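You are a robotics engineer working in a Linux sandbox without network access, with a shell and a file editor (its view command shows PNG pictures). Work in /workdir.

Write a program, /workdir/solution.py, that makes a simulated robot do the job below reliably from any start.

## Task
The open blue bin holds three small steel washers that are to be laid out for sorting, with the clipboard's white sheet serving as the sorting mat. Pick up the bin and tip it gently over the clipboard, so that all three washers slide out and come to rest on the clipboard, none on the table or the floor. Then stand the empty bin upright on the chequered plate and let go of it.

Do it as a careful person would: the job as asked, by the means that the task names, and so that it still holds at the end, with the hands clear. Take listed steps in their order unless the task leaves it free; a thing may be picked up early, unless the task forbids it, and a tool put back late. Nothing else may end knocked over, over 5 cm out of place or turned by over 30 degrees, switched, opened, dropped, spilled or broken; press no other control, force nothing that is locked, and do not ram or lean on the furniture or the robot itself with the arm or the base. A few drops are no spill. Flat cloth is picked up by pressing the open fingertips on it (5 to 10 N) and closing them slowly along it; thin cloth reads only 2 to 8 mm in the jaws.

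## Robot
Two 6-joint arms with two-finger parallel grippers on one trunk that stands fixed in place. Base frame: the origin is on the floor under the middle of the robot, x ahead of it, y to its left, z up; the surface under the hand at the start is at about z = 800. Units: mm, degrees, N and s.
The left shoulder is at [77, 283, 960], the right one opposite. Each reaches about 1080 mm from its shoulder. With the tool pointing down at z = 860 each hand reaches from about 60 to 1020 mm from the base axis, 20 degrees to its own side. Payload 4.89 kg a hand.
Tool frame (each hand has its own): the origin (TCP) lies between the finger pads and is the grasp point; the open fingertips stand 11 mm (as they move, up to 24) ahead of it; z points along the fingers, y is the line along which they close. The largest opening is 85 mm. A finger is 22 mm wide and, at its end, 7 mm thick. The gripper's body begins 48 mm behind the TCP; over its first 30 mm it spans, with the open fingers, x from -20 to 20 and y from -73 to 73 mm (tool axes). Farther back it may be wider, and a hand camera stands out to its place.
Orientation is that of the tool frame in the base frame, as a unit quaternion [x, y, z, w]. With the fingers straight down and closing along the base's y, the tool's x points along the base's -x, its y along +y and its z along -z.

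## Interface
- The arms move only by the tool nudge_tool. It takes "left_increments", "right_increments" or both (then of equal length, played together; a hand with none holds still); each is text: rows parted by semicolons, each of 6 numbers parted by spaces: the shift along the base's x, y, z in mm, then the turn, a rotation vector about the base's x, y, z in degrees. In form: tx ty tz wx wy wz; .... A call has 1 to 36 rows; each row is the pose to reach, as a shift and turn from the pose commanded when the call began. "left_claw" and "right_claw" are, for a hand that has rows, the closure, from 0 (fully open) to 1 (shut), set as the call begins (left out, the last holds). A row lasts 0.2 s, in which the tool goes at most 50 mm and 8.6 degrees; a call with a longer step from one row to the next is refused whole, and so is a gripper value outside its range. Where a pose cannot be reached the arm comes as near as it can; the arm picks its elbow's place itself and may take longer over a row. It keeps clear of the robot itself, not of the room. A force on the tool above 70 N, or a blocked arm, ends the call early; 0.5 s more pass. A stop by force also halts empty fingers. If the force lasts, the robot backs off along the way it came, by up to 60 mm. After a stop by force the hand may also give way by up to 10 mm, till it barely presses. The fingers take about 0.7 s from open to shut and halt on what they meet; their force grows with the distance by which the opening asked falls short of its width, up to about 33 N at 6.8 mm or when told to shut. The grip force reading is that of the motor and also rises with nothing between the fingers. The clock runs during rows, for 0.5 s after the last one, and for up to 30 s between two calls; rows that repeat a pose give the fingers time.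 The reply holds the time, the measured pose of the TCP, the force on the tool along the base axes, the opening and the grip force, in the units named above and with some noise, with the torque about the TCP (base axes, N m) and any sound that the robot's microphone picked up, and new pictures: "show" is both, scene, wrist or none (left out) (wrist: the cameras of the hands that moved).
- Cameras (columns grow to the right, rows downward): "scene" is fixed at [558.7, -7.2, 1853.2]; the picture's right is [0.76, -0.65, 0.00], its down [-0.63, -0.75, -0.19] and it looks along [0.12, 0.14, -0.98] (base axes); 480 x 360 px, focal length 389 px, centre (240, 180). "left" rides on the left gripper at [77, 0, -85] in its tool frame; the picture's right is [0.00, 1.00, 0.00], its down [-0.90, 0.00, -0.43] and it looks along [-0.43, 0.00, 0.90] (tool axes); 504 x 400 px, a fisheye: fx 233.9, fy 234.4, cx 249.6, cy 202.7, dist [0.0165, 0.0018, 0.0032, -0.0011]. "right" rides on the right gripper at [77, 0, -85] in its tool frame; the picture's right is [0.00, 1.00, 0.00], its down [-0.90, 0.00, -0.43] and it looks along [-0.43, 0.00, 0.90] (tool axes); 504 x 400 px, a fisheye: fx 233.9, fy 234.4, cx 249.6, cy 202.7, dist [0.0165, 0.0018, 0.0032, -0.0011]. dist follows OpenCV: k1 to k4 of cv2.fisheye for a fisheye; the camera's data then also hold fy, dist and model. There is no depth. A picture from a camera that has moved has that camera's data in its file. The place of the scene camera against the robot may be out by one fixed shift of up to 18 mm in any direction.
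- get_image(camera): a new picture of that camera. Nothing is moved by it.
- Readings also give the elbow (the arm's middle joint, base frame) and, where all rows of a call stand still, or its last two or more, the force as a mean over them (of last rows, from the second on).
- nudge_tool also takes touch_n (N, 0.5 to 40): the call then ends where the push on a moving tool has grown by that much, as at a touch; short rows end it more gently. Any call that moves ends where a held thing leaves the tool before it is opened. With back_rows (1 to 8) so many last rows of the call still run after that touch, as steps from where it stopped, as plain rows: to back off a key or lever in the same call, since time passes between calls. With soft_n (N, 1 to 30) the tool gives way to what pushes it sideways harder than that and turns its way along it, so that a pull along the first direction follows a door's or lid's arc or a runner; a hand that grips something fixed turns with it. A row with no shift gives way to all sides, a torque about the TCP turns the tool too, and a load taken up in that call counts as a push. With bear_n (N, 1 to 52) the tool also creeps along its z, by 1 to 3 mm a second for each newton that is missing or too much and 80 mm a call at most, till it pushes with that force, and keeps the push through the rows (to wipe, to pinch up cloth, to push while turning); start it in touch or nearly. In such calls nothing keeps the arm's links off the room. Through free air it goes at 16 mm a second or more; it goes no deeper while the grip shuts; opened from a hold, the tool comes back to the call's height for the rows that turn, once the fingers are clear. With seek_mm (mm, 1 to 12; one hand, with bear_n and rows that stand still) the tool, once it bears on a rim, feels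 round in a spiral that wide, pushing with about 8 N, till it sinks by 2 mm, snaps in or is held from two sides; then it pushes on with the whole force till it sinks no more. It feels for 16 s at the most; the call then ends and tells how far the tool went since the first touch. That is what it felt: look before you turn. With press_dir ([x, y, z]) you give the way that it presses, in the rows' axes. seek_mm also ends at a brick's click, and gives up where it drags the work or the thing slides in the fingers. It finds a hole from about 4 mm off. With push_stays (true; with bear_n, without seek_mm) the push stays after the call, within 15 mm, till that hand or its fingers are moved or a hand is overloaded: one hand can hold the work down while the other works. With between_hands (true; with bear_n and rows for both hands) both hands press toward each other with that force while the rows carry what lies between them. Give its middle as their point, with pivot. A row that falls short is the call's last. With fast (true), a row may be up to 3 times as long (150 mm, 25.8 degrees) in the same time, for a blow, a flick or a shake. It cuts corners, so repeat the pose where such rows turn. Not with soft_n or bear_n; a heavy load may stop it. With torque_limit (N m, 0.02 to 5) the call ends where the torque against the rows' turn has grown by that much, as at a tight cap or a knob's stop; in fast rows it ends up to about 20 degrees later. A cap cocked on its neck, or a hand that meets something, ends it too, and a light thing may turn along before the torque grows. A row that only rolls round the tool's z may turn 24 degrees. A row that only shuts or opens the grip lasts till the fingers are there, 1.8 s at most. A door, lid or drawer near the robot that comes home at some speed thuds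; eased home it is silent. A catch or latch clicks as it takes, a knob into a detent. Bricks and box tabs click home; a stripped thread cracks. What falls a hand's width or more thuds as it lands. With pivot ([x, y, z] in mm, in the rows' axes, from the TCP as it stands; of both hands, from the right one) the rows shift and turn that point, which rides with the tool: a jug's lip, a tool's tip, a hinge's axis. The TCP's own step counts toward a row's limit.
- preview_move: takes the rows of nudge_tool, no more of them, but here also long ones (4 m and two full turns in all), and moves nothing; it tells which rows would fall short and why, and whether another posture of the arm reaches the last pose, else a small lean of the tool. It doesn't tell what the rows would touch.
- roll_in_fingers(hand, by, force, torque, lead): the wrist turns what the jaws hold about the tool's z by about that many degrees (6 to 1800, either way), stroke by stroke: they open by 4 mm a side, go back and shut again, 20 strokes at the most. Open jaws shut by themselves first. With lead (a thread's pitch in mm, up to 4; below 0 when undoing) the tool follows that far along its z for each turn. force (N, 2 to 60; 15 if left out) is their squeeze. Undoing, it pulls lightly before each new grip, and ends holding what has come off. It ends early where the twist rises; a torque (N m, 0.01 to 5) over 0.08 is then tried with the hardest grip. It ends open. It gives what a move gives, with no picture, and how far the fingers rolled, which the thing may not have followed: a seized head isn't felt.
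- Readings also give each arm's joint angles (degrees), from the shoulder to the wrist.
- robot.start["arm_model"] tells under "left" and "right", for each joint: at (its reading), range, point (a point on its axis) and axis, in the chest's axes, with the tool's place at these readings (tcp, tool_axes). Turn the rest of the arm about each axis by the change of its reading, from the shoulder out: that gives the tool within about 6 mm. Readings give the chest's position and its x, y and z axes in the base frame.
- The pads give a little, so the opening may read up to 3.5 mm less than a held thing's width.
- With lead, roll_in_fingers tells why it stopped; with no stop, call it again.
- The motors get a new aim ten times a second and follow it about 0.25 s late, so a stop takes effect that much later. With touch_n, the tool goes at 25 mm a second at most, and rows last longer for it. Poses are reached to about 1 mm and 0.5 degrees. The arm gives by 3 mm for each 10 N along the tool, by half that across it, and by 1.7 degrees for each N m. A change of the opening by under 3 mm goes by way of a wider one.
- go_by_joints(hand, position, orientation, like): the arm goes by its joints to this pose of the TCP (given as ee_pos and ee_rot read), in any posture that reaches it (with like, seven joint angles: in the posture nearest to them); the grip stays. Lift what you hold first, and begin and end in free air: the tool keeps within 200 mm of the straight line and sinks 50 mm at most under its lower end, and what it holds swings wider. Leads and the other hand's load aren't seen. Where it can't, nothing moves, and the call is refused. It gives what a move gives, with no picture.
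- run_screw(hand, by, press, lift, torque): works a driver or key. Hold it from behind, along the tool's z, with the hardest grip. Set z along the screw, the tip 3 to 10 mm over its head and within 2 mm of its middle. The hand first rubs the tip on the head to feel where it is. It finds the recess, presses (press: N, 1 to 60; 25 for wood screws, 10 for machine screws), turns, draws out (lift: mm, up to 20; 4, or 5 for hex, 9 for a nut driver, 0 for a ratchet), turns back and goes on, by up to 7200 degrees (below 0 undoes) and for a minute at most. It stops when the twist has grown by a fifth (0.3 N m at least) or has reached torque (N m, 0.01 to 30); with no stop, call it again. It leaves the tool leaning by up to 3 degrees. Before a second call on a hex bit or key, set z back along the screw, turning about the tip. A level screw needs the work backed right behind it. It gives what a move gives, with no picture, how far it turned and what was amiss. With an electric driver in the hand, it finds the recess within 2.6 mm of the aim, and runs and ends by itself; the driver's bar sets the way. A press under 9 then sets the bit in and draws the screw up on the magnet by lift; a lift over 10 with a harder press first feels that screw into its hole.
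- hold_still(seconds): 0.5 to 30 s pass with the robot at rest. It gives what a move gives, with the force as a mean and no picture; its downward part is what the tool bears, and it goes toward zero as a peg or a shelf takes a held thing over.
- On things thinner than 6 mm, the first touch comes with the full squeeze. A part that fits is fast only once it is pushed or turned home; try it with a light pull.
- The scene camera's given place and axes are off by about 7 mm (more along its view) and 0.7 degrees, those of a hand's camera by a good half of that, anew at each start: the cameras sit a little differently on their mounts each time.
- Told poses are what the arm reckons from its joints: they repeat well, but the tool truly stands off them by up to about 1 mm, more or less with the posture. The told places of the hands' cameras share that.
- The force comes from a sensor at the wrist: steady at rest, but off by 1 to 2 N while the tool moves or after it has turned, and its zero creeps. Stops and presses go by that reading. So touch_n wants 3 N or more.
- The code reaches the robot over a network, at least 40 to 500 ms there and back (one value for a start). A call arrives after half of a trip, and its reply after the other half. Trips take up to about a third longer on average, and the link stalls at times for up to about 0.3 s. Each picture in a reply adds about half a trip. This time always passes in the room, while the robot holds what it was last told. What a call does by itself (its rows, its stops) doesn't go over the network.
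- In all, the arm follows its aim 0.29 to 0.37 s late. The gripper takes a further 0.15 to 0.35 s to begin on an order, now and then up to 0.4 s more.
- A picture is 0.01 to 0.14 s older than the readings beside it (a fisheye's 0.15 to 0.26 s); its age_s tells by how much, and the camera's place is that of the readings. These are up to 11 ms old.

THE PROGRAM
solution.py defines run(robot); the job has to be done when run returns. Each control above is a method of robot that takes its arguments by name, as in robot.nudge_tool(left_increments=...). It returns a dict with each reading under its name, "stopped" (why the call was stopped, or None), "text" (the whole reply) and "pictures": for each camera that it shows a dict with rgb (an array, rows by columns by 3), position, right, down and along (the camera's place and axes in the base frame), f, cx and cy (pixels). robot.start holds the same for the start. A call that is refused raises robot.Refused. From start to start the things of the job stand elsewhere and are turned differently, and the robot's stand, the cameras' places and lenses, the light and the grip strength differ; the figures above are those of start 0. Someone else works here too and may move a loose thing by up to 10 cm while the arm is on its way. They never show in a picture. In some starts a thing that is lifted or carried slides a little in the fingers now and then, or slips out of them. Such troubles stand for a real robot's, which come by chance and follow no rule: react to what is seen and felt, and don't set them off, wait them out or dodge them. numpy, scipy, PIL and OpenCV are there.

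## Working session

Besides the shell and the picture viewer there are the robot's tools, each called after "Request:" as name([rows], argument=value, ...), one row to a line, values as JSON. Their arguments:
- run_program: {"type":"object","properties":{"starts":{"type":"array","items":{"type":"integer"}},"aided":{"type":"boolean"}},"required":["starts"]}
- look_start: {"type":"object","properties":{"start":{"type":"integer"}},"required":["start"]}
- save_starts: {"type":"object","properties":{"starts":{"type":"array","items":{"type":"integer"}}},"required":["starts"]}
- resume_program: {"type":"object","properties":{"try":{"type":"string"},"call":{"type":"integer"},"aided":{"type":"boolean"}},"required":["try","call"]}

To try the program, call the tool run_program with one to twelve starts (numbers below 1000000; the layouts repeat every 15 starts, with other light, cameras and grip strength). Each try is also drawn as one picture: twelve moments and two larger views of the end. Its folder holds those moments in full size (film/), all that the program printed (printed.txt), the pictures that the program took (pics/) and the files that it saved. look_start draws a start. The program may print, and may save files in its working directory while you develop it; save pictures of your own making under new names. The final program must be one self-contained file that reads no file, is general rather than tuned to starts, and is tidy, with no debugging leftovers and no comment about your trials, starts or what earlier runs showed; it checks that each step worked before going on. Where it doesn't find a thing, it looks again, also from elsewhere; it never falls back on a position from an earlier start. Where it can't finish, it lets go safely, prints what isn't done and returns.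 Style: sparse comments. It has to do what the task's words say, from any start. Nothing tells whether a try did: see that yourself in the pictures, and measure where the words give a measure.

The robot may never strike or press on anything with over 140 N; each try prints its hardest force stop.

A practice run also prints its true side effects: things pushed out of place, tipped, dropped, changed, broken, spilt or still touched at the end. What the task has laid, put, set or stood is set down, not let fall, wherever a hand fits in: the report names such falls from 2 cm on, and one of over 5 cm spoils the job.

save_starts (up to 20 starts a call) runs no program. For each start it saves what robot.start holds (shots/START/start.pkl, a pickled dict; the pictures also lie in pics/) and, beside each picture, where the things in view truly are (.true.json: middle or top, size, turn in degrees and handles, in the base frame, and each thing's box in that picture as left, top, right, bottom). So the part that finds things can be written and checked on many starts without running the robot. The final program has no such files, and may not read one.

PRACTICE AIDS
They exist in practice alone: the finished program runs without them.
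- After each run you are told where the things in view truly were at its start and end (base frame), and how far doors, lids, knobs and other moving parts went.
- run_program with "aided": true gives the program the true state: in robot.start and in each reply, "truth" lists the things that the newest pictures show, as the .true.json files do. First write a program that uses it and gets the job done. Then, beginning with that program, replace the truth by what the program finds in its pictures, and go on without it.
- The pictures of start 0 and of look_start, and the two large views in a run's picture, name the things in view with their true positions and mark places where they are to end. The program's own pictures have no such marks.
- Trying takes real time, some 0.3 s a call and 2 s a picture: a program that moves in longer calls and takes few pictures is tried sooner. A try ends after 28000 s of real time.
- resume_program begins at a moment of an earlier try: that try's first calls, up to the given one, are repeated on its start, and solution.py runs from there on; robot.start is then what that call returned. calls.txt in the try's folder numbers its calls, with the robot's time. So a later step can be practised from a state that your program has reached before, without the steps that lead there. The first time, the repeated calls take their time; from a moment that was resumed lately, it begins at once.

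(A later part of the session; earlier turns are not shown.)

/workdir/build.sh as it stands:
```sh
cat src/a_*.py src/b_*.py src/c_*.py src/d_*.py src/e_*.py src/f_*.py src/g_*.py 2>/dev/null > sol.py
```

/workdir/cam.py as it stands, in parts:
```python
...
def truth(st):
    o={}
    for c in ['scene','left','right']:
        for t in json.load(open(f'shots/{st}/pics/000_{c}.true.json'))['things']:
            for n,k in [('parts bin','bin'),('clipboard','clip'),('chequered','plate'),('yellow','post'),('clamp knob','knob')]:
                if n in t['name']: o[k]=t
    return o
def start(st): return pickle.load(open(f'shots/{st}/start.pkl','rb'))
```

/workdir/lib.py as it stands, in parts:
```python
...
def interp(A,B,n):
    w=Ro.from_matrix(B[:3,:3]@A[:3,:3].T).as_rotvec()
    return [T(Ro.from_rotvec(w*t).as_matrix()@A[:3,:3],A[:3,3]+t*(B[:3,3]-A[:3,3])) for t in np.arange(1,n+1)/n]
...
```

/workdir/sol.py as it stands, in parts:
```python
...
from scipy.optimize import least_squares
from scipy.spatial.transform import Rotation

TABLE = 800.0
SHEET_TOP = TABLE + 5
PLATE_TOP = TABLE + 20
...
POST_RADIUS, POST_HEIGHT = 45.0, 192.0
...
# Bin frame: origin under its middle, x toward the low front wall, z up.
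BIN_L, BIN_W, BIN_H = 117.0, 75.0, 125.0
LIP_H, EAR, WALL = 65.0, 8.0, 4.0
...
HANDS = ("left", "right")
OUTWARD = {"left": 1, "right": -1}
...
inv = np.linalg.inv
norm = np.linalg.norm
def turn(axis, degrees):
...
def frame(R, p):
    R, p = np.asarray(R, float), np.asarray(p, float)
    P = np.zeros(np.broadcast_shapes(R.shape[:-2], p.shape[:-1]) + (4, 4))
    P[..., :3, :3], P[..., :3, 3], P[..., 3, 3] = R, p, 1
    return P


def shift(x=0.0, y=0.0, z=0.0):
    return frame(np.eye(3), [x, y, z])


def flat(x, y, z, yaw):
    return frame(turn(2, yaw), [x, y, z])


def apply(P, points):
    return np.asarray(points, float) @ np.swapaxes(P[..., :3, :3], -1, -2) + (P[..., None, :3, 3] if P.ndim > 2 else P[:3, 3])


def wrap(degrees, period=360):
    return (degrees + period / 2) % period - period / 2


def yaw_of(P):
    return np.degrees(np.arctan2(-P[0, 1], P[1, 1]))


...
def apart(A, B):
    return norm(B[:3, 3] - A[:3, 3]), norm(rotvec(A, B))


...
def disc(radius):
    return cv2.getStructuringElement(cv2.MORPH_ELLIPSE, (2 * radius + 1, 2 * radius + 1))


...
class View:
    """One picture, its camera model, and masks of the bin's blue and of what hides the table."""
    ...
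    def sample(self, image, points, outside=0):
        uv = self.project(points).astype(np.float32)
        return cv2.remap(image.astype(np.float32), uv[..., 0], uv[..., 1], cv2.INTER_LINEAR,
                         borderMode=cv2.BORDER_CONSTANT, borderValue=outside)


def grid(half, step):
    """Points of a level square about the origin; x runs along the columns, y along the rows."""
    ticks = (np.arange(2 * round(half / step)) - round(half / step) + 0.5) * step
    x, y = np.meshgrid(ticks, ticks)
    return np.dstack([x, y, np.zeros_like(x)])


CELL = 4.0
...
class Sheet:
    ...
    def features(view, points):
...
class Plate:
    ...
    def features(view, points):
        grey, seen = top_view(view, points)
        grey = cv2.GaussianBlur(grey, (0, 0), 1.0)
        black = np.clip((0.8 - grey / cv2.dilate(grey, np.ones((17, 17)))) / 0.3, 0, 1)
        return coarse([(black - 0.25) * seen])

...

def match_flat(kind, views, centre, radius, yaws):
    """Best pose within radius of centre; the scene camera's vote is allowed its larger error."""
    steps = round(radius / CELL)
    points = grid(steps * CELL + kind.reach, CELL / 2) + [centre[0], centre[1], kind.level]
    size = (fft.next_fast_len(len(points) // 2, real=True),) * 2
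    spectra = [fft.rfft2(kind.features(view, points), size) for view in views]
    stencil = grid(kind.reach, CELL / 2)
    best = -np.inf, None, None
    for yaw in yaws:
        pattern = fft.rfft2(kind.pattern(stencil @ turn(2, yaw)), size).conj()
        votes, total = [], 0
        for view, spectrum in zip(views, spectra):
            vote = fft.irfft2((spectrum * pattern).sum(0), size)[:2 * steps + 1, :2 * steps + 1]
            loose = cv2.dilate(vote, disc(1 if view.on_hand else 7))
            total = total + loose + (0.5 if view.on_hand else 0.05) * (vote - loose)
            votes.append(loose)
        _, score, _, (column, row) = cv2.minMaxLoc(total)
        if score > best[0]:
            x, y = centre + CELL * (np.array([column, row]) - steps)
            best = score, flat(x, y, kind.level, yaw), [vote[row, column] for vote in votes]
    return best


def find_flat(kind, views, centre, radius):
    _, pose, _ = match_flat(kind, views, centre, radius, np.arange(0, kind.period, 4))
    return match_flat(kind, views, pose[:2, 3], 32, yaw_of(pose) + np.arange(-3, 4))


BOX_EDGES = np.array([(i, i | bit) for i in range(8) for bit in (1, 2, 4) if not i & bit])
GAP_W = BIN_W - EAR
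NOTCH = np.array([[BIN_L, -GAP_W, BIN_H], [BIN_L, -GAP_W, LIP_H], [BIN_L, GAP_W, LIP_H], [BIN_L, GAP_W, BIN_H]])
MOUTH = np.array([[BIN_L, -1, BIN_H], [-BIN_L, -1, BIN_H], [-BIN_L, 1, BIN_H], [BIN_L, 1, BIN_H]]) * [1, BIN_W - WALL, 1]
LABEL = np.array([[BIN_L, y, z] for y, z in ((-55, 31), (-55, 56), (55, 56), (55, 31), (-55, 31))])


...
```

```bash
cd /workdir && python3 - <<'E'
s=open('src/a_base.py').read()
old=s[s.index("BIN_L, BIN_W, BIN_H"):s.index("HANDS =")]
new='''BIN_L, BIN_W, BIN_H = 116.0, 74.6, 124.4
LIP_H, GAP_W, WALL_Y, DRAFT = 68.0, 63.3, 72.0, 3.6
BIN_CORNERS = np.array([[x * (BIN_L - inset), y * (BIN_W - inset), z]
                        for x in (-1, 1) for y in (-1, 1) for z, inset in ((0, DRAFT), (BIN_H, 0))])
BIN_MIDDLE = np.array([0, 0, BIN_H / 2])

'''
s=s.replace(old,new);open('src/a_base.py','w').write(s)
s=open('src/d_bin.py').read()
s=s.replace("GAP_W = BIN_W - EAR\n","").replace("BIN_W - WALL","WALL_Y - 1")
s+='''def find_post(views):
    """Foot of the yellow post, by how much of its axis shows yellow; None if it is out of sight."""
    feet = grid(900, 15) + [700, 0, 0]
    votes = np.zeros(feet.shape[:2])
    for view in views:
        r, g, b = view.colour.transpose(2, 0, 1)
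        yellow = (g > 0.96 * r) & (b < 0.75 * g) & (g > 0.4 * view.white)
        evidence = cv2.blur(np.where(yellow, 1.0, np.where(view.hidden, 0.0, -0.5)), (7, 7))
        for z in np.linspace(TABLE + 10, TABLE + POST_HEIGHT - 30, 6):
            votes += view.sample(evidence, feet + [0, 0, z]) / 6
    if votes.max() < 0.3:
        return None
    return feet[votes > 0.9 * votes.max()].mean(0)[:2]


'''
open('src/d_bin.py','w').write(s)
s=open('src/c_flat.py').read()
old=s[s.index("def match_flat"):]
new='''def match_flat(kind, views, centre, radius, yaws):
    """Best score and pose within radius of centre; each camera's vote is allowed its likely error."""
    steps = round(radius / CELL)
    origin = np.array([centre[0], centre[1], kind.level])
    points = grid(steps * CELL + kind.reach, CELL / 2) + origin
    size = (fft.next_fast_len(len(points) // 2, real=True),) * 2
    spectra = [fft.rfft2(kind.features(view, points), size) for view in views]
    errors = [min(28, (3 if view.on_hand else 18) + 0.008 * norm(view.position - origin) ** 2
                  / max(view.position[2] - kind.level, 50)) for view in views]
    stencil = grid(kind.reach, CELL / 2)
    best = -np.inf, None
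    for yaw in yaws:
        pattern = fft.rfft2(kind.pattern(stencil @ turn(2, yaw)), size).conj()
        total = 0
        for error, spectrum in zip(errors, spectra):
            vote = fft.irfft2((spectrum * pattern).sum(0), size)[:2 * steps + 1, :2 * steps + 1]
            loose = cv2.dilate(vote, disc(max(1, int(error / CELL))))
            total = total + loose + min(0.6, (5 / error) ** 2) * (vote - loose)
        _, score, _, (column, row) = cv2.minMaxLoc(total.astype(np.float32))
        if score > best[0]:
            x, y = origin[:2] + CELL * (np.array([column, row]) - steps)
            best = score, flat(x, y, kind.level, yaw)
    return best


def refine_flat(kind, views, pose):
    return match_flat(kind, views, pose[:2, 3], 28, yaw_of(pose) + np.arange(-3, 4))


def find_flat(kind, views, centre=(750, 0), radius=650):
    return refine_flat(kind, views, match_flat(kind, views, centre, radius, np.arange(0, kind.period, 5))[1])


'''
s=s.replace(old,new);open('src/c_flat.py','w').write(s)
E
cat > src/e_arm.py <<'E'
# The left arm's geometry; the right arm is its mirror image.
PAN_AXIS = np.array([60.0, 420.0, 960.0])
UPPER_ARM, FOREARM, SIDE_STEP, WRIST_STEP, HAND_LENGTH = 425.0, 392.0, 134.0, 100.0, 242.0
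TOOL_AT_ZERO = np.array([[-1.0, 0, 0], [0, 0, -1], [0, -1, 0]])
LOWEST = np.array([-100, -55, 0, -60, 10, -173])
HIGHEST = np.array([100, 108, 160, 265, 166, 173])
PARKED = np.array([-5.0, -30, 100, 100, 90, 0])

# Spheres (x, y, z, radius) that cover the column, upper arm, forearm, two wrist links and the hand.
LINK_SPHERES = [
    [(0, 0, -110, 70), (0, 0, 0, 68), (0, -80, 0, 64), (0, -150, 0, 66)],
    [(0, -138, z, 56) for z in range(70, 400, 60)] + [(0, y, UPPER_ARM, 63) for y in (-150, -80, -15)],
    [(0, -7, z, 46) for z in range(80, 360, 52)],
    [(0, y, 0, 47) for y in (12, -40, -90)] + [(x, -SIDE_STEP, 0, 47) for x in (-20, 35)],
    [(0, 0, z, 46) for z in (-262, -215, -165)],
    [(0, 0, -115, 43), (0, 0, -72, 38), (84, 0, -103, 32)],
]
RADII = np.array([sphere[3] for link in LINK_SPHERES for sphere in link], float)
LINK_OF = np.array([i for i, link in enumerate(LINK_SPHERES) for _ in link])
SELF_PAIRS = np.argwhere(LINK_OF[None] - LINK_OF[:, None] >= np.where(LINK_OF == 1, 2, 3)[:, None]).T


def mirrored(hand, poses):
    mirror = np.diag([1.0, OUTWARD[hand], 1, 1])
    return mirror @ poses @ mirror


def joints_for(hand, poses):
    """Joint angles with the elbow up, and how much reach is left over."""
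    poses = mirrored(hand, poses)
    R = poses[:, :3, :3]
    wrist = poses[:, :3, 3] - HAND_LENGTH * R[:, :, 2] - PAN_AXIS
    radius = np.hypot(wrist[:, 0], wrist[:, 1])
    pan = -np.degrees(np.arctan2(wrist[:, 1], wrist[:, 0]) + np.arcsin(np.minimum(1, SIDE_STEP / radius)))
    M = turn(2, pan) @ R @ TOOL_AT_ZERO.T
    pitch = np.arctan2(M[:, 0, 1], M[:, 2, 1])
    out = np.sqrt(np.maximum(radius ** 2 - SIDE_STEP ** 2, 0)) - WRIST_STEP * np.cos(pitch)
    up = wrist[:, 2] + WRIST_STEP * np.sin(pitch)
    span = np.hypot(out, up)
    elbow = np.arccos(np.clip((span ** 2 - UPPER_ARM ** 2 - FOREARM ** 2) / (2 * UPPER_ARM * FOREARM), -1, 1))
    lift = np.arctan2(out, up) - np.arctan2(FOREARM * np.sin(elbow), UPPER_ARM + FOREARM * np.cos(elbow))
    bend = wrap(np.degrees(lift + elbow - pitch) - 103) + 103
    swing, roll = np.arccos(np.clip(M[:, 1, 1], -1, 1)), np.arctan2(M[:, 1, 0], -M[:, 1, 2])
    q = np.column_stack([pan, np.degrees(lift), np.degrees(elbow), bend, np.degrees(swing), np.degrees(roll)])
    return q, np.minimum(UPPER_ARM + FOREARM - span, radius - SIDE_STEP - 40)


def arm_at(hand, q):
    """Tool poses and sphere centres for rows of joint angles."""
    column = frame(turn(2, -q[:, 0]), PAN_AXIS)
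    upper = column @ frame(turn(1, q[:, 1]), [0, 0, 0])
    fore = upper @ frame(turn(1, q[:, 2]), [0, 0, UPPER_ARM])
    wrist = fore @ frame(turn(1, -q[:, 3]), [0, 0, FOREARM])
    tool = (wrist @ frame(turn(0, q[:, 4]) @ turn(1, q[:, 5]) @ TOOL_AT_ZERO, [WRIST_STEP, -SIDE_STEP, 0])
            @ shift(z=HAND_LENGTH))
    spheres = [apply(link, np.array(own)[:, :3]) for link, own in zip((column, upper, fore, wrist, tool, tool), LINK_SPHERES)]
    return mirrored(hand, tool), np.concatenate(spheres, 1) * [1, OUTWARD[hand], 1]


def other(hand):
    return HANDS[1 - HANDS.index(hand)]


def gap_to_bin(bins, points):
    local = apply(inv(bins), points) - BIN_MIDDLE
    return norm(np.maximum(np.abs(local) - [BIN_L, BIN_W, BIN_H / 2], 0), axis=-1)


E
cat > src/f_plan.py <<'E'
CARRY = TABLE + 46
GRASP_LEAN, GRASP_DEPTH, APPROACH = 45.0, 16.0, 85.0
LAST_TILT = 120.0
IMPOSSIBLE = np.inf


def grasp(side, along):
    """Tool pose in the bin's frame: astride a side wall, leaning back, the camera above looking in."""
    return frame(turn(1, 180 - GRASP_LEAN) @ turn(2, 180), [along, side * WALL_Y, BIN_H - GRASP_DEPTH])


def pouring(sheet, yaw, tilts, extra=0.0):
    """Bin poses for these tilts: the lip stays short of the sheet's middle and comes down close to it."""
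    tilts = np.atleast_1d(tilts).astype(float)
    R = turn(2, yaw) @ turn(1, tilts)
    lip = apply(sheet, [0, -15, 0]) - 30 * turn(2, yaw)[:, 0]
    anchor = np.column_stack([np.interp(tilts, (30, 90), (0, BIN_L)), 0 * tilts, LIP_H + 0 * tilts])
    origin = lip - np.einsum("nij,nj->ni", R, anchor)
    lowest = (R @ BIN_CORNERS.T)[:, 2].min(1)
    origin[:, 2] = np.interp(tilts, (70, 88, 99), (CARRY, SHEET_TOP + 22, SHEET_TOP + 9)) + extra - lowest
    return frame(R, origin)


def carrying(start, end, long_way, detour):
    """Level bin poses from start to end, bowed sideways by detour."""
    swing = wrap(yaw_of(end) - yaw_of(start))
    swing -= 360 * np.sign(swing) * long_way
    travel = end[:3, 3] - start[:3, 3]
    count = int(max(1, (norm(travel) + 2 * abs(detour)) / 25, abs(swing) / 5)) + 1
    t = np.arange(1, count + 1) / count
    sideways = np.cross([0, 0, 1], travel) / (norm(travel) + 1e-6)
    places = start[:3, 3] + np.outer(t, travel) + np.outer(np.sin(np.pi * t) * detour, sideways)
    return frame(turn(2, yaw_of(start) + t * swing), places), abs(swing) / 150 + abs(detour) / 150


class Planner:
    """Costs and choices for one hand, with the other hand parked."""

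    def __init__(self, hand, post):
        self.hand = hand
        self.obstacles = np.column_stack([arm_at(other(hand), PARKED[None])[1][0], RADII + 15])
        if post is not None:
            stack = [(*post, z, POST_RADIUS + 25) for z in np.linspace(TABLE + 20, TABLE + POST_HEIGHT - 30, 4)]
            self.obstacles = np.vstack([self.obstacles, stack])

    def cost(self, tools, bins=None):
        """Grows as the path nears a joint limit, the end of reach or a collision."""
        q, reach = joints_for(self.hand, tools)
        room = np.minimum(q - LOWEST, HIGHEST - q)[:, [0, 1, 3, 4, 5]].min()
        room = min(room, HIGHEST[2] - q[:, 2].max())
        if room < 0 or reach.min() < 4 or np.abs(np.diff(q, axis=0)).max(initial=0) > 35:
            return IMPOSSIBLE
        spheres = arm_at(self.hand, q)[1]
        moving, radii = spheres[:, LINK_OF > 0], RADII[LINK_OF > 0]
        a, b = SELF_PAIRS
        gaps = [(norm(spheres[:, a] - spheres[:, b], axis=-1) - RADII[a] - RADII[b]).min() - 10,
                (moving[..., 2] - radii).min() - PLATE_TOP,
                (cdist(moving.reshape(-1, 3), self.obstacles[:, :3]) - self.obstacles[:, 3]
                 - np.tile(radii, len(q))[:, None]).min()]
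        if bins is not None:
            gaps.append((gap_to_bin(bins, spheres[:, LINK_OF < 5]) - RADII[LINK_OF < 5]).min() - 15)
            gaps.append((gap_to_bin(bins, self.obstacles[:, :3]) - self.obstacles[:, 3]).min())
        if min(gaps) < 0:
            return IMPOSSIBLE
        beside = np.abs(spheres[:, LINK_OF > 1, 1]).max() - 480
        shortfall = np.maximum(0, 1 - np.array([room / 20, reach.min() / 25, *np.divide(gaps, 50)]))
        return (shortfall ** 2).sum() + max(0, beside / 80) ** 2

    def free_move(self, start, end, standing=None):
        """Cost and tool path between two poses, through the joints, raised where something is in the way."""
        q0, q1 = joints_for(self.hand, np.array([start, end]))[0]
        t = np.linspace(0, 1, int(np.abs(q1 - q0).max() / 5) + 4)[:, None]
        direct = arm_at(self.hand, q0 + t * (q1 - q0))[0]
        direct[-1] = end
        best = IMPOSSIBLE, None
        for rise in (0, 50, 100, 160):
            tools = direct.copy()
            tools[:, 2, 3] += rise * np.sqrt(np.sin(np.pi * t[:, 0]).clip(0))
            cost = self.cost(tools) + rise / 500
            if standing is not None and cost < IMPOSSIBLE:
                spheres = arm_at(self.hand, joints_for(self.hand, tools)[0])[1]
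                fingers = apply(tools, [[0, -45, 0], [0, 45, 0]])
                gap = min((gap_to_bin(standing, spheres) - RADII).min(), gap_to_bin(standing, fingers).min() - 18)
                cost += IMPOSSIBLE if gap < 3 else max(0, 1 - gap / 25)
            best = min(best, (cost, tools[1:]), key=lambda option: option[0])
        return best

    def carry(self, grip, start, end):
        best = IMPOSSIBLE, None
        for detours in ((0,), (-120, 120, -240, 240)):
            for long_way in (0, 1):
                for detour in detours:
                    bins, cost = carrying(start, end, long_way, detour)
                    if cost < best[0]:
                        best = min(best, (cost + self.cost(bins @ grip, bins), bins), key=lambda option: option[0])
            if best[0] < IMPOSSIBLE:
                break
        return best

    def standing_places(self, grip, plate):
        """Reachable poses on the plate, best first: on its middle and along it where that can be done."""
        inward = PAN_AXIS * [1, OUTWARD[self.hand], 0] - plate[:3, 3] * [1, 1, 0]
        options = []
        for short in (0, 12, 24, 38, 52):
            for angle in range(0, 360, 15):
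                pose = flat(*(plate[:3, 3] + short * inward / norm(inward)), yaw_of(plate) + angle)
                bins = np.array([shift(z=CARRY - PLATE_TOP) @ pose, pose])
                askew = min(abs(wrap(angle, 180)), 45)
                cost = self.cost(bins @ grip, bins) + short / 7 + (askew > 0) * (2 + askew / 30)
                if cost < IMPOSSIBLE:
                    options.append((cost, pose))
            if options and min(cost for cost, _ in options) < (short + 12) / 7:
                break
        return sorted(options, key=lambda option: option[0])

    def to_plate(self, grip, start, places):
        """Cost, carrying path and final pose of the bin."""
        best = IMPOSSIBLE, None, None
        for cost, pose in places[:12]:
            if cost >= best[0]:
                break
            more, bins = self.carry(grip, start, shift(z=CARRY - PLATE_TOP) @ pose)
            best = min(best, (cost + more, bins, pose), key=lambda option: option[0])
        return best

    def to_sheet(self, grip, start, sheet, places, bound=IMPOSSIBLE):
        """Cost, carrying path and direction for pouring, with the way on to the plate counted in."""
        options = []
        for yaw in yaw_of(start) + np.arange(0, 360, 15):
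            bins = pouring(sheet, yaw, np.arange(0, LAST_TILT + 1, 10))
            across = np.cos(np.radians(yaw - yaw_of(sheet))) ** 2
            options.append((self.cost(bins @ grip, bins) + 0.2 * across, yaw, bins[0]))
        best = bound, None, None
        floor = places[0][0] if places else 0
        for cost, yaw, over in sorted(options, key=lambda option: option[0]):
            if cost + floor >= best[0]:
                break
            more, bins = self.carry(grip, start, over)
            if cost + more + floor < best[0]:
                more += min(self.to_plate(grip, over, places)[0], floor + 12)
                best = min(best, (cost + more, bins, yaw), key=lambda option: option[0])
        return best


def choose_grasp(standing, sheet, plate, post):
    """The hand and grasp that do the rest of the job most easily; sheet is None once the bin is empty."""
    lifted = flat(standing[0, 3], standing[1, 3], CARRY, yaw_of(standing))
    options = []
    for hand in HANDS:
        planner = Planner(hand, post)
        for side in (1, -1):
            for along, strain in ((-15, 0), (-40, 0.7), (-60, 2)):
                grip = grasp(side, along)
                tools = np.array([standing @ grip @ shift(z=-APPROACH), standing @ grip, lifted @ grip])
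                cost = planner.cost(tools, np.array([standing, standing, lifted])) + strain
                if cost < IMPOSSIBLE:
                    places = planner.standing_places(grip, plate)
                    options.append((cost + (places[0][0] if places else 20), cost, planner, grip, places))
    best = IMPOSSIBLE, None, None
    for least, cost, planner, grip, places in sorted(options, key=lambda option: option[0]):
        if least >= best[0]:
            break
        if sheet is None:
            cost += min(planner.to_plate(grip, lifted, places)[0], 30)
        else:
            cost += planner.to_sheet(grip, lifted, sheet, places, best[0] - cost)[0] + (0 if places else 20)
        if cost < best[0] - 1e-6:
            best = cost, planner, grip
    return best[1:]


E
sed -i 's/^from scipy.spatial.transform/from scipy.spatial.distance import cdist\nfrom scipy.spatial.transform/' src/a_base.py
sh build.sh; cat > t_plan.py <<'E'
from sol import *
from cam import start,truth
import lib,time,sys
np.set_printoptions(precision=0,suppress=True,linewidth=200)
assert np.allclose(grasp(1,-10)[:3,:3],lib.grasp(1,-10,16,45)[:3,:3])
for st in range(15):
    s=start(st);t=truth(st);V=[View(s['pictures'][c]) for c in ['scene','left','right']]
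    post=find_post(V)
    B=flat(*t['bin']['centre'][:2],800,t['bin']['yaw']-90);S=flat(*t['clip']['centre'][:2],SHEET_TOP,t['clip']['yaw']);Pl=flat(*t['plate']['centre'][:2],820,t['plate']['yaw'])
    t0=time.time();pl,G=choose_grasp(B,S,Pl,post);t1=time.time()-t0
    if pl is None: print(st,'none');continue
    places=pl.standing_places(G,Pl)
    c,bins,yaw=pl.to_sheet(G,shift(z=46)@B,S,places)
    c2,b2,pose=pl.to_plate(G,bins[-1],places)
    pb=pouring(S,yaw,np.arange(0,121,10));q,r=joints_for(pl.hand,pb@G)
    c0=pl.free_move(lib.pose(s,pl.hand),B@G@shift(z=-APPROACH),B)[0]
    print(st,'post',post,pl.hand,G[:2,3],'in %.1f cost %.1f pour %.1f yaw %.0f | place %.1f yaw %.0f askew %.0f off %.0f'%(c0,c,pl.cost(pb@G,pb),wrap(yaw),c2,yaw_of(pose),wrap(yaw_of(pose)-yaw_of(Pl),180),apart(pose,Pl)[0]),q.min(0),q.max(0),'%.1fs'%t1)
E
python3 t_plan.py
```

```text
0 post [1040.  494.] left [-15.  72.] in 0.0 cost 1.8 pour 1.2 yaw 30 | place 0.2 yaw 49 askew 0 off 0 [  -4.    3.   55.   35.   65. -173.] [  31.   53.  128.  165.  128. -128.] 0.2s
1 post [1050.  348.] left [-15.  72.] in 0.0 cost 4.3 pour 0.3 yaw 60 | place 3.6 yaw 64 askew -90 off 0 [  -1.   15.   87.   62.   34. -157.] [ 47.  34. 100. 107. 133. -67.] 0.7s
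2 post [1112.  578.] left [-15.  72.] in 0.1 cost 6.7 pour 0.4 yaw 135 | place 4.8 yaw 35 askew -45 off 0 [-14.   7.  48.  54.  34. -33.] [ 23.  49. 147. 246. 105. -16.] 0.9s
3 post [1004.  248.] left [-15.  72.] in 0.0 cost 4.3 pour 0.2 yaw 60 | place 3.6 yaw 11 askew 30 off 0 [   3.   18.   78.   66.   30. -153.] [ 50.  34.  99. 108. 132. -62.] 0.5s
4 post [1124.  484.] left [-15.  72.] in 0.0 cost 6.5 pour 0.5 yaw 135 | place 4.7 yaw 37 askew 75 off 0 [-15.   6.  51.  55.  33. -33.] [ 23.  47. 149. 247. 105. -16.] 0.7s
5 post [1003.  365.] left [-15.  72.] in 0.0 cost 5.0 pour 0.7 yaw 60 | place 3.9 yaw 73 askew -30 off 0 [  -8.   14.   81.   54.   41. -162.] [ 38.  40.  95. 113. 134. -78.] 0.4s
6 post [1044.  454.] left [-15.  72.] in 0.0 cost 1.8 pour 1.2 yaw 30 | place 0.2 yaw 20 askew 0 off 0 [  -4.    9.   32.   24.   65. -173.] [  27.   65.  122.  167.  126. -133.] 0.2s
7 post [1051.  435.] left [-15.  72.] in 0.0 cost 2.7 pour 0.6 yaw 60 | place 1.6 yaw 77 askew 0 off 0 [  -9.    5.   97.   60.   42. -162.] [ 44.  30. 108. 112. 133. -71.] 0.3s
8 post [1064.  400.] left [-15.  72.] in 0.0 cost 5.1 pour 0.9 yaw 45 | place 3.7 yaw 22 askew -60 off 0 [  -6.    9.   67.   43.   53. -168.] [  37.   47.  112.  138.  134. -102.] 0.6s
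9 post [1110.  478.] left [-40. -72.] in 0.0 cost 5.1 pour 0.8 yaw 45 | place 3.9 yaw 25 askew -75 off 0 [  -6.   19.   27.   22.   53. -168.] [  33.   66.  101.  138.  134. -106.] 0.6s
10 post [998. 454.] left [-15.  72.] in 0.0 cost 3.6 pour 0.5 yaw 165 | place 1.4 yaw -54 askew -0 off 0 [25. 14. 37. 47. 83.  7.] [ 40.  55. 134. 246. 114.  14.] 1.7s
11 post [1116.  632.] left [-15.  72.] in 1.5 cost 8.5 pour 1.8 yaw 165 | place 5.0 yaw 58 askew -30 off 0 [-32.  13.  30.  45.  45. -26.] [ -3.  58. 141. 247. 103. -13.] 0.5s
12 none
13 post [1000.  420.] left [-15. -72.] in 0.0 cost 1.1 pour 0.3 yaw 60 | place 0.3 yaw 19 askew 0 off 0 [  -2.   28.   61.   48.   35. -158.] [ 39.  50.  77. 105. 134. -78.] 0.3s
14 post [1050.  566.] left [-15. -72.] in 1.7 cost 5.6 pour 0.8 yaw 45 | place 4.4 yaw 47 askew 45 off 0 [  -5.   20.   38.   29.   51. -168.] [  32.   62.  100.  139.  134. -108.] 1.0s
```

```bash
cd /workdir && cat > t_dbg.py <<'E'
from sol import *
from cam import start,truth
import sys
np.set_printoptions(precision=0,suppress=True,linewidth=200)
for st in map(int,sys.argv[1:]):
    t=truth(st);S=flat(*t['clip']['centre'][:2],SHEET_TOP,t['clip']['yaw'])
    pl=Planner('left',None);G=grasp(1,-15)
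    for yaw in range(-180,180,30):
        pb=pouring(S,yaw,np.arange(0,121,10));q,r=joints_for(pl.hand,pb@G);sp=arm_at('left',q)[1]
        a,b=SELF_PAIRS
        print(st,yaw,'%.1f'%pl.cost(pb@G,pb),q.min(0),q.max(0),r[[0,4,8,12]],'self %.0f table %.0f bin %.0f y %.0f'%((norm(sp[:,a]-sp[:,b],axis=-1)-RADII[a]-RADII[b]).min(),(sp[:,LINK_OF>0,2]-RADII[LINK_OF>0]).min(),(gap_to_bin(pb,sp[:,LINK_OF<5])-RADII[LINK_OF<5]).min(),abs(sp[:,LINK_OF>1,1]).max()))
E
python3 t_dbg.py 2 11 12
```

```text
2 -180 0.5 [12. 16. 29. 44. 82.  8.] [ 29.  59. 130. 242. 118.  16.] [ 27. 171. 355. 223.] self 72 table 836 bin 56 y 355
2 -150 1.0 [ 3. 22. 44. 56. 67. 25.] [ 39.  51. 110. 206. 154.  48.] [ 60. 160. 289. 335.] self 40 table 849 bin 30 y 389
2 -120 inf [-5. 26. 69. 78. 54. 46.] [ 37.  43.  87. 123. 163. 115.] [142. 170. 216. 206.] self 69 table 849 bin -19 y 483
2 -90 inf [-11.  23.  34.  36.  46.  74.] [ 31.  65.  94. 110. 146. 156.] [261. 197. 152.  35.] self 46 table 849 bin 8 y 533
2 -60 inf [-15.  14.   0.  10.  47. 111.] [ 22.  81. 117. 148. 127. 168.] [346. 236. 113. -53.] self 40 table 841 bin -46 y 533
2 -30 inf [-11.   7.   0.   7.  62. 148.] [ 12.  81. 132. 180. 108. 175.] [244. 278. 110. -77.] self 56 table 837 bin -10 y 492
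2 0 inf [   1.    3.    0.    6.   89. -180.] [   3.   81.  137.  191.   92. -177.] [208. 310. 142. -41.] self 83 table 843 bin 23 y 415
2 30 inf [  -9.    4.   41.   27.   70. -174.] [  21.   60.  129.  173.  123. -139.] [263. 323. 204.  51.] self 110 table 849 bin 56 y 548
2 60 3.8 [ -18.    6.   80.   50.   50. -167.] [ 30.  40. 112. 129. 135. -91.] [357. 311. 287. 192.] self 83 table 849 bin 56 y 621
2 90 2.9 [ -24.    5.   86.   78.   28. -150.] [ 30.  29. 119. 118. 128. -50.] [219. 279. 329. 325.] self 42 table 849 bin 56 y 608
2 120 1.0 [-23.   5.  60.  63.  17. -63.] [ 26.  42. 147. 198. 113. -25.] [109. 237. 290. 177.] self 43 table 849 bin 56 y 521
2 150 0.8 [  1.  10.  38.  47.  62. -15.] [ 20.  54. 145. 257.  97.  -7.] [ 43. 198. 300. 125.] self 68 table 836 bin 56 y 429
11 -180 inf [-18.  15.  11.  34.  73. -10.] [ -7.  68. 138. 251.  95.  -5.] [  4. 162. 341. 166.] self 63 table 836 bin 56 y 526
11 -150 inf [-15.  21.   0.  29.  79.  10.] [  5.  73. 121. 235. 124.  21.] [ -5. 136. 316. 276.] self 69 table 837 bin 54 y 629
11 -120 10.2 [-23.  27.  34.  52.  65.  28.] [ 12.  57. 101. 195. 157.  53.] [ 36. 129. 245. 287.] self 44 table 849 bin 21 y 718
11 -90 inf [-30.  31.  64.  79.  52.  51.] [ 10.  49.  77. 115. 162. 124.] [126. 141. 173. 145.] self 67 table 849 bin -9 y 760
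11 -60 inf [-36.  26.   0.  17.  45.  82.] [  3.  81.  92. 115. 144. 159.] [249. 171. 111. -16.] self 32 table 846 bin -41 y 745
11 -30 inf [-38.  17.   0.  10.  49. 120.] [ -5.  82. 114. 154. 124. 170.] [361. 211.  77. -96.] self 41 table 835 bin -46 y 690
11 0 inf [-33.  11.   0.   7.  68. 155.] [-15.  82. 128. 183. 104. 176.] [ 268.  253.   79. -110.] self 60 table 833 bin -29 y 652
11 30 inf [ -25.    7.    0.    6.   85. -179.] [ -18.   81.  131.  189.   98. -171.] [246. 283. 117. -65.] self 90 table 839 bin 5 y 771
11 60 24.4 [ -35.    9.   35.   25.   65. -173.] [  -3.   64.  122.  167.  126. -133.] [311. 293. 184.  37.] self 107 table 849 bin 56 y 865
11 90 21.7 [ -43.   11.   79.   51.   45. -164.] [  4.  40. 103. 120. 135. -84.] [305. 277. 270. 186.] self 77 table 849 bin 56 y 848
11 120 11.0 [ -48.   10.   75.   81.   23. -141.] [  4.  35. 118. 125. 126. -46.] [169. 243. 352. 332.] self 38 table 849 bin 56 y 739
11 150 3.3 [-42.  11.  45.  55.  23. -47.] [ -0.  50. 140. 223. 111. -23.] [ 63. 200. 323. 194.] self 42 table 849 bin 56 y 615
12 -180 inf [35. 57.  0. 38. 66. 23.] [ 59.  77.  60. 187. 146.  43.] [-199.  -84.   48.  102.] self 68 table 844 bin 10 y 298
12 -150 inf [29. 71.  0. 50. 53. 50.] [ 59.  88.   0.  91. 165.  87.] [-116.  -77.  -25.   -6.] self 67 table 849 bin -18 y 445
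12 -120 inf [25. 70.  0. 25. 45. 82.] [ 55.  83.  12.  78. 151. 151.] [   4.  -51.  -92. -196.] self 35 table 825 bin -31 y 386
12 -90 inf [ 23.  49.   0.  13.  50. 121.] [ 49.  83.  64. 134. 130. 167.] [ 124.  -11. -136. -305.] self 41 table 813 bin -46 y 324
12 -60 inf [ 27.  39.   0.   9.  67. 153.] [ 41.  83.  85. 165. 108. 175.] [ 213.   34. -144. -340.] self 58 table 809 bin -46 y 261
12 -30 inf [  33.   35.    0.    8.   87. -179.] [  36.   83.   92.  174.   94. -176.] [ 250.   70. -112. -308.] self 89 table 812 bin -42 y 233
12 0 inf [  26.   36.    0.    9.   65. -173.] [  46.   83.   86.  160.  121. -142.] [ 220.   87.  -47. -213.] self 118 table 821 bin 1 y 199
12 30 inf [  20.   42.    0.   14.   43. -163.] [  52.   81.   66.  119.  135. -101.] [130.  78.  39. -65.] self 99 table 839 bin 37 y 278
12 60 inf [  17.   41.    0.   54.   20. -132.] [ 54.  76.  71. 107. 130. -58.] [ -4.  48. 124. 139.] self 25 table 849 bin 55 y 386
12 90 inf [ 21.  38.   0.  38.  26. -50.] [ 52.  76.  97. 199. 116. -29.] [-126.    5.  168.  273.] self 15 table 849 bin 56 y 360
12 120 inf [ 35.  40.   0.  32.  65. -17.] [ 47.  77. 102. 223.  99.  -7.] [-204.  -38.  161.  300.] self 48 table 836 bin 23 y 316
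12 150 inf [41. 46.  0. 33. 82.  5.] [ 50.  77.  88. 216. 110.  14.] [-230.  -70.  115.  231.] self 102 table 836 bin 3 y 294
```

```bash
cd /workdir && python3 - <<'E'
s=open('src/f_plan.py').read()
s=s.replace('''def pouring(sheet, yaw, tilts, extra=0.0):
    """Bin poses for these tilts: the lip stays short of the sheet's middle and comes down close to it."""
''','''def pouring(sheet, yaw, lag, tilts):
    """Bin poses for these tilts: from lag away, the lip comes down close to the sheet, just short of its middle."""
''')
s=s.replace('''anchor)
    lowest''','''anchor) + np.outer(np.interp(tilts, (0, 80), (1, 0)), lag)
    lowest''').replace(" + extra - lowest"," - lowest")
s=s.replace('''    def __init__(self, hand, post):
        self.hand = hand
''','''    def __init__(self, hand, post, things):
        self.hand = hand
        across = [pose[1, 3] for pose in things] + ([] if post is None else [post[1]])
        self.sides = min(-480, min(across) - 100), max(480, max(across) + 100)
''')
s=s.replace('''        beside = np.abs(spheres[:, LINK_OF > 1, 1]).max() - 480
''','''        across = spheres[:, LINK_OF > 1, 1]
        beside = max(self.sides[0] - across.min(), across.max() - self.sides[1])
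''')
s=s.replace('''    def standing_places''','''    def inward(self, pose):
        way = (PAN_AXIS * [1, OUTWARD[self.hand], 0] - pose[:3, 3]) * [1, 1, 0]
        return way / norm(way)

    def standing_places''')
s=s.replace('''        inward = PAN_AXIS * [1, OUTWARD[self.hand], 0] - plate[:3, 3] * [1, 1, 0]
''','').replace("short * inward / norm(inward)","short * self.inward(plate)")
old=s[s.index("    def to_sheet"):s.index("def choose_grasp")]
new='''    def to_sheet(self, grip, start, sheet, places, bound=IMPOSSIBLE):
        """Cost, carrying path, and direction and lag of the pour, with the way on to the plate counted in."""
        options = []
        for yaw in yaw_of(start) + np.arange(0, 360, 15):
            for lag in (0, 80, 160, 260):
                way = yaw, lag * self.inward(sheet)
                bins = pouring(sheet, *way, np.arange(0, LAST_TILT + 1, 10))
                cost = self.cost(bins @ grip, bins)
                options.append((cost + lag / 80 + 0.2 * np.cos(np.radians(yaw - yaw_of(sheet))) ** 2, way, bins[0]))
                if cost < 1:
                    break
        best = bound, None, None
        floor = places[0][0] if places else 0
        for cost, way, over in sorted(options, key=lambda option: option[0]):
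            if cost + floor >= best[0]:
                break
            more, bins = self.carry(grip, start, over)
            if cost + more + floor < best[0]:
                more += min(self.to_plate(grip, over, places)[0], floor + 12)
                best = min(best, (cost + more, bins, way), key=lambda option: option[0])
        return best


'''
s=s.replace(old,new)
s=s.replace('''def choose_grasp(standing, sheet, plate, post):
    """The hand and grasp that do the rest of the job most easily; sheet is None once the bin is empty."""''','''def choose_grasp(standing, sheet, plate, post, poured):
    """The hand's planner and the grasp that do the rest of the job most easily."""''').replace("Planner(hand, post)","Planner(hand, post, (standing, sheet, plate))").replace("if sheet is None:","if poured:")
open('src/f_plan.py','w').write(s)
s=open('t_plan.py').read()
s=s.replace("Pl,post)","Pl,post,False)").replace("c,bins,yaw=pl.to_sheet(G,shift(z=46)@B,S,places)","c,bins,(yaw,lag)=pl.to_sheet(G,shift(z=46)@B,S,places)").replace("pouring(S,yaw,","pouring(S,yaw,lag,").replace("G[:2,3],","G[:2,3],'lag',norm(lag).round(),")
open('t_plan.py','w').write(s)
E
sh build.sh; python3 t_plan.py
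```

```text
0 post [1040.  494.] left [-15.  72.] lag 0.0 in 0.0 cost 1.2 pour 0.3 yaw 75 | place 0.3 yaw 49 askew 0 off 0 [ -17.    4.   95.   68.   35. -157.] [ 38.  24. 115. 110. 131. -59.] 0.6s
1 post [1050.  348.] left [-15.  72.] lag 0.0 in 0.0 cost 4.3 pour 0.3 yaw 60 | place 3.6 yaw 64 askew -90 off 0 [  -1.   15.   87.   62.   34. -157.] [ 47.  34. 100. 107. 133. -67.] 1.6s
2 post [1112.  578.] left [-15.  72.] lag 0.0 in 0.1 cost 5.0 pour 0.4 yaw 75 | place 4.0 yaw 35 askew -45 off 0 [ -22.    7.   97.   62.   39. -161.] [ 31.  30. 108. 110. 133. -68.] 0.8s
3 post [1004.  248.] left [-15.  72.] lag 0.0 in 0.0 cost 4.3 pour 0.2 yaw 60 | place 3.6 yaw 11 askew 30 off 0 [   3.   18.   78.   66.   30. -153.] [ 50.  34.  99. 108. 132. -62.] 0.7s
4 post [1124.  484.] left [-15.  72.] lag 0.0 in 0.0 cost 5.3 pour 0.7 yaw 75 | place 3.9 yaw 37 askew 75 off 0 [ -22.    5.   99.   62.   40. -161.] [ 31.  29. 109. 110. 133. -68.] 1.4s
5 post [1003.  365.] left [-15.  72.] lag 0.0 in 0.0 cost 5.0 pour 0.7 yaw 60 | place 3.9 yaw 73 askew -30 off 0 [  -8.   14.   81.   54.   41. -162.] [ 38.  40.  95. 113. 134. -78.] 0.6s
6 post [1044.  454.] left [-15.  72.] lag 0.0 in 0.0 cost 1.5 pour 0.3 yaw 75 | place 0.5 yaw 20 askew 0 off 0 [ -16.   12.   89.   65.   34. -156.] [ 34.  31. 105. 108. 132. -63.] 0.3s
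7 post [1051.  435.] left [-15.  72.] lag 0.0 in 0.0 cost 2.5 pour 0.4 yaw 60 | place 1.6 yaw 77 askew 0 off 0 [  -9.    5.   97.   60.   42. -162.] [ 44.  30. 108. 112. 133. -71.] 0.6s
8 post [1064.  400.] left [-15.  72.] lag 0.0 in 0.0 cost 5.0 pour 0.6 yaw 60 | place 3.8 yaw 22 askew -60 off 0 [ -10.   10.   86.   55.   42. -163.] [ 39.  37. 100. 115. 134. -78.] 1.2s
9 post [1110.  478.] left [-15. -72.] lag 0.0 in 0.0 cost 4.9 pour 0.6 yaw -165 | place 0.8 yaw -80 askew 0 off 0 [-3.  5. 62. 59. 82.  9.] [ 21.  41. 142. 251. 124.  18.] 1.1s
10 post [998. 454.] left [-15.  72.] lag 0.0 in 0.0 cost 3.3 pour 0.5 yaw 165 | place 1.1 yaw -54 askew -0 off 0 [25. 14. 37. 47. 83.  7.] [ 40.  55. 134. 246. 114.  14.] 1.3s
11 post [1116.  632.] left [-15.  72.] lag 0.0 in 0.2 cost 5.4 pour 0.5 yaw 120 | place 3.6 yaw 58 askew -30 off 0 [ -48.   10.   75.   81.   23. -141.] [  4.  35. 118. 125. 126. -46.] 1.3s
12 none
13 post [1000.  420.] left [-15. -72.] lag 0.0 in 0.0 cost 1.1 pour 0.3 yaw 60 | place 0.3 yaw 19 askew 0 off 0 [  -2.   28.   61.   48.   35. -158.] [ 39.  50.  77. 105. 134. -78.] 0.3s
14 post [1050.  566.] left [-15. -72.] lag 0.0 in 0.0 cost 5.3 pour 0.2 yaw 75 | place 4.5 yaw 62 askew 60 off 0 [ -15.   22.   77.   57.   33. -156.] [ 29.  42.  89. 105. 133. -71.] 1.6s
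```

```bash
cd /workdir && cat > t_dbg.py <<'E'
from sol import *
from cam import start,truth
import sys
np.set_printoptions(precision=0,suppress=True,linewidth=200)
st=12;t=truth(st)
B=flat(*t['bin']['centre'][:2],800,t['bin']['yaw']-90);S=flat(*t['clip']['centre'][:2],SHEET_TOP,t['clip']['yaw']);Pl=flat(*t['plate']['centre'][:2],820,t['plate']['yaw'])
pl=Planner('left',t['post']['centre'][:2],[B,S,Pl])
def info(pb,G,tools=None):
    q,r=joints_for(pl.hand,pb@G if tools is None else tools);sp=arm_at('left',q)[1];a,b=SELF_PAIRS
    return '%.1f'%pl.cost(pb@G,pb),q.min(0),q.max(0),round(r.min()),'self %.0f table %.0f bin %.0f obs %.0f %.0f'%((norm(sp[:,a]-sp[:,b],axis=-1)-RADII[a]-RADII[b]).min(),(sp[:,LINK_OF>0,2]-RADII[LINK_OF>0]).min(),(gap_to_bin(pb,sp[:,LINK_OF<5])-RADII[LINK_OF<5]).min(),(gap_to_bin(pb,pl.obstacles[:,:3])-pl.obstacles[:,3]).min(),(norm(sp[:,:,None]-pl.obstacles[:,:3],axis=-1)-pl.obstacles[:,3]-RADII[:,None]).min())
for side in (1,-1):
  for al in (-15,-40):
    G=grasp(side,al);print(side,al,*info(np.array([B,B]),G,np.array([B@G,B@G@shift(z=-APPROACH)])))
G=grasp(1,-15)
for yaw in range(30,200,30):
  for lag in (160,260):
    print(yaw,lag,*info(pouring(S,yaw,lag*pl.inward(S),np.arange(0,121,10)),G))
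E
python3 t_dbg.py
```

```text
1 -15 0.0 [11. 63.  0. 29. 82.  8.] [12. 73. 28. 46. 82.  8.] -47 self 99 table 921 bin 56 obs 535 398
1 -40 inf [11. 74.  0. 29. 82.  8.] [12. 75.  4. 34. 82.  8.] -70 self 98 table 921 bin 63 obs 535 398
-1 -15 0.0 [ 2. 54.  0. 27. 89.  1.] [ 2. 72. 45. 54. 89.  1.] -12 self 76 table 921 bin 56 obs 535 394
-1 -40 0.0 [ 2. 59.  0. 28. 89.  1.] [ 2. 73. 35. 49. 89.  1.] -36 self 76 table 921 bin 63 obs 535 394
30 160 inf [  20.   26.    0.   14.   43. -163.] [ 54.  81.  98. 131. 135. -99.] -65 self 94 table 839 bin 37 obs 129 119
30 260 inf [  20.   15.    0.   14.   43. -163.] [ 55.  81. 114. 135. 135. -97.] -65 self 91 table 839 bin 37 obs 132 153
60 160 0.6 [  17.   34.   62.   77.   20. -132.] [ 55.  49.  71. 107. 130. -56.] 117 self 43 table 849 bin 56 obs 132 68
60 260 0.6 [  17.   25.   64.   77.   20. -132.] [ 57.  49.  89. 107. 129. -55.] 124 self 46 table 849 bin 56 obs 141 102
90 160 0.7 [ 21.  37.  29.  50.  26. -50.] [ 52.  60.  97. 199. 116. -29.] 26 self 26 table 849 bin 56 obs 148 67
90 260 0.4 [ 21.  33.  63.  65.  26. -50.] [ 53.  49.  97. 199. 115. -28.] 118 self 40 table 849 bin 56 obs 143 71
120 160 inf [ 35.  40.   0.  30.  65. -17.] [ 47.  74. 102. 223.  99.  -7.] -49 self 45 table 836 bin 42 obs 212 77
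120 260 0.5 [ 35.  39.  39.  48.  65. -17.] [ 47.  54. 102. 223.  99.  -7.] 47 self 68 table 836 bin 56 obs 208 87
150 160 inf [40. 46.  0. 30. 83.  5.] [ 50.  75.  88. 216. 110.  13.] -73 self 97 table 836 bin 35 obs 214 96
150 260 0.5 [39. 46. 28. 42. 84.  5.] [ 50.  59.  88. 216. 110.  13.] 24 self 106 table 836 bin 56 obs 214 95
180 160 inf [32. 57.  0. 34. 68. 23.] [ 59.  75.  60. 187. 146.  43.] -45 self 68 table 844 bin 43 obs 172 45
180 260 0.4 [31. 49. 34. 53. 69. 23.] [ 59.  66.  60. 187. 146.  43.] 36 self 68 table 844 bin 47 obs 172 45
```

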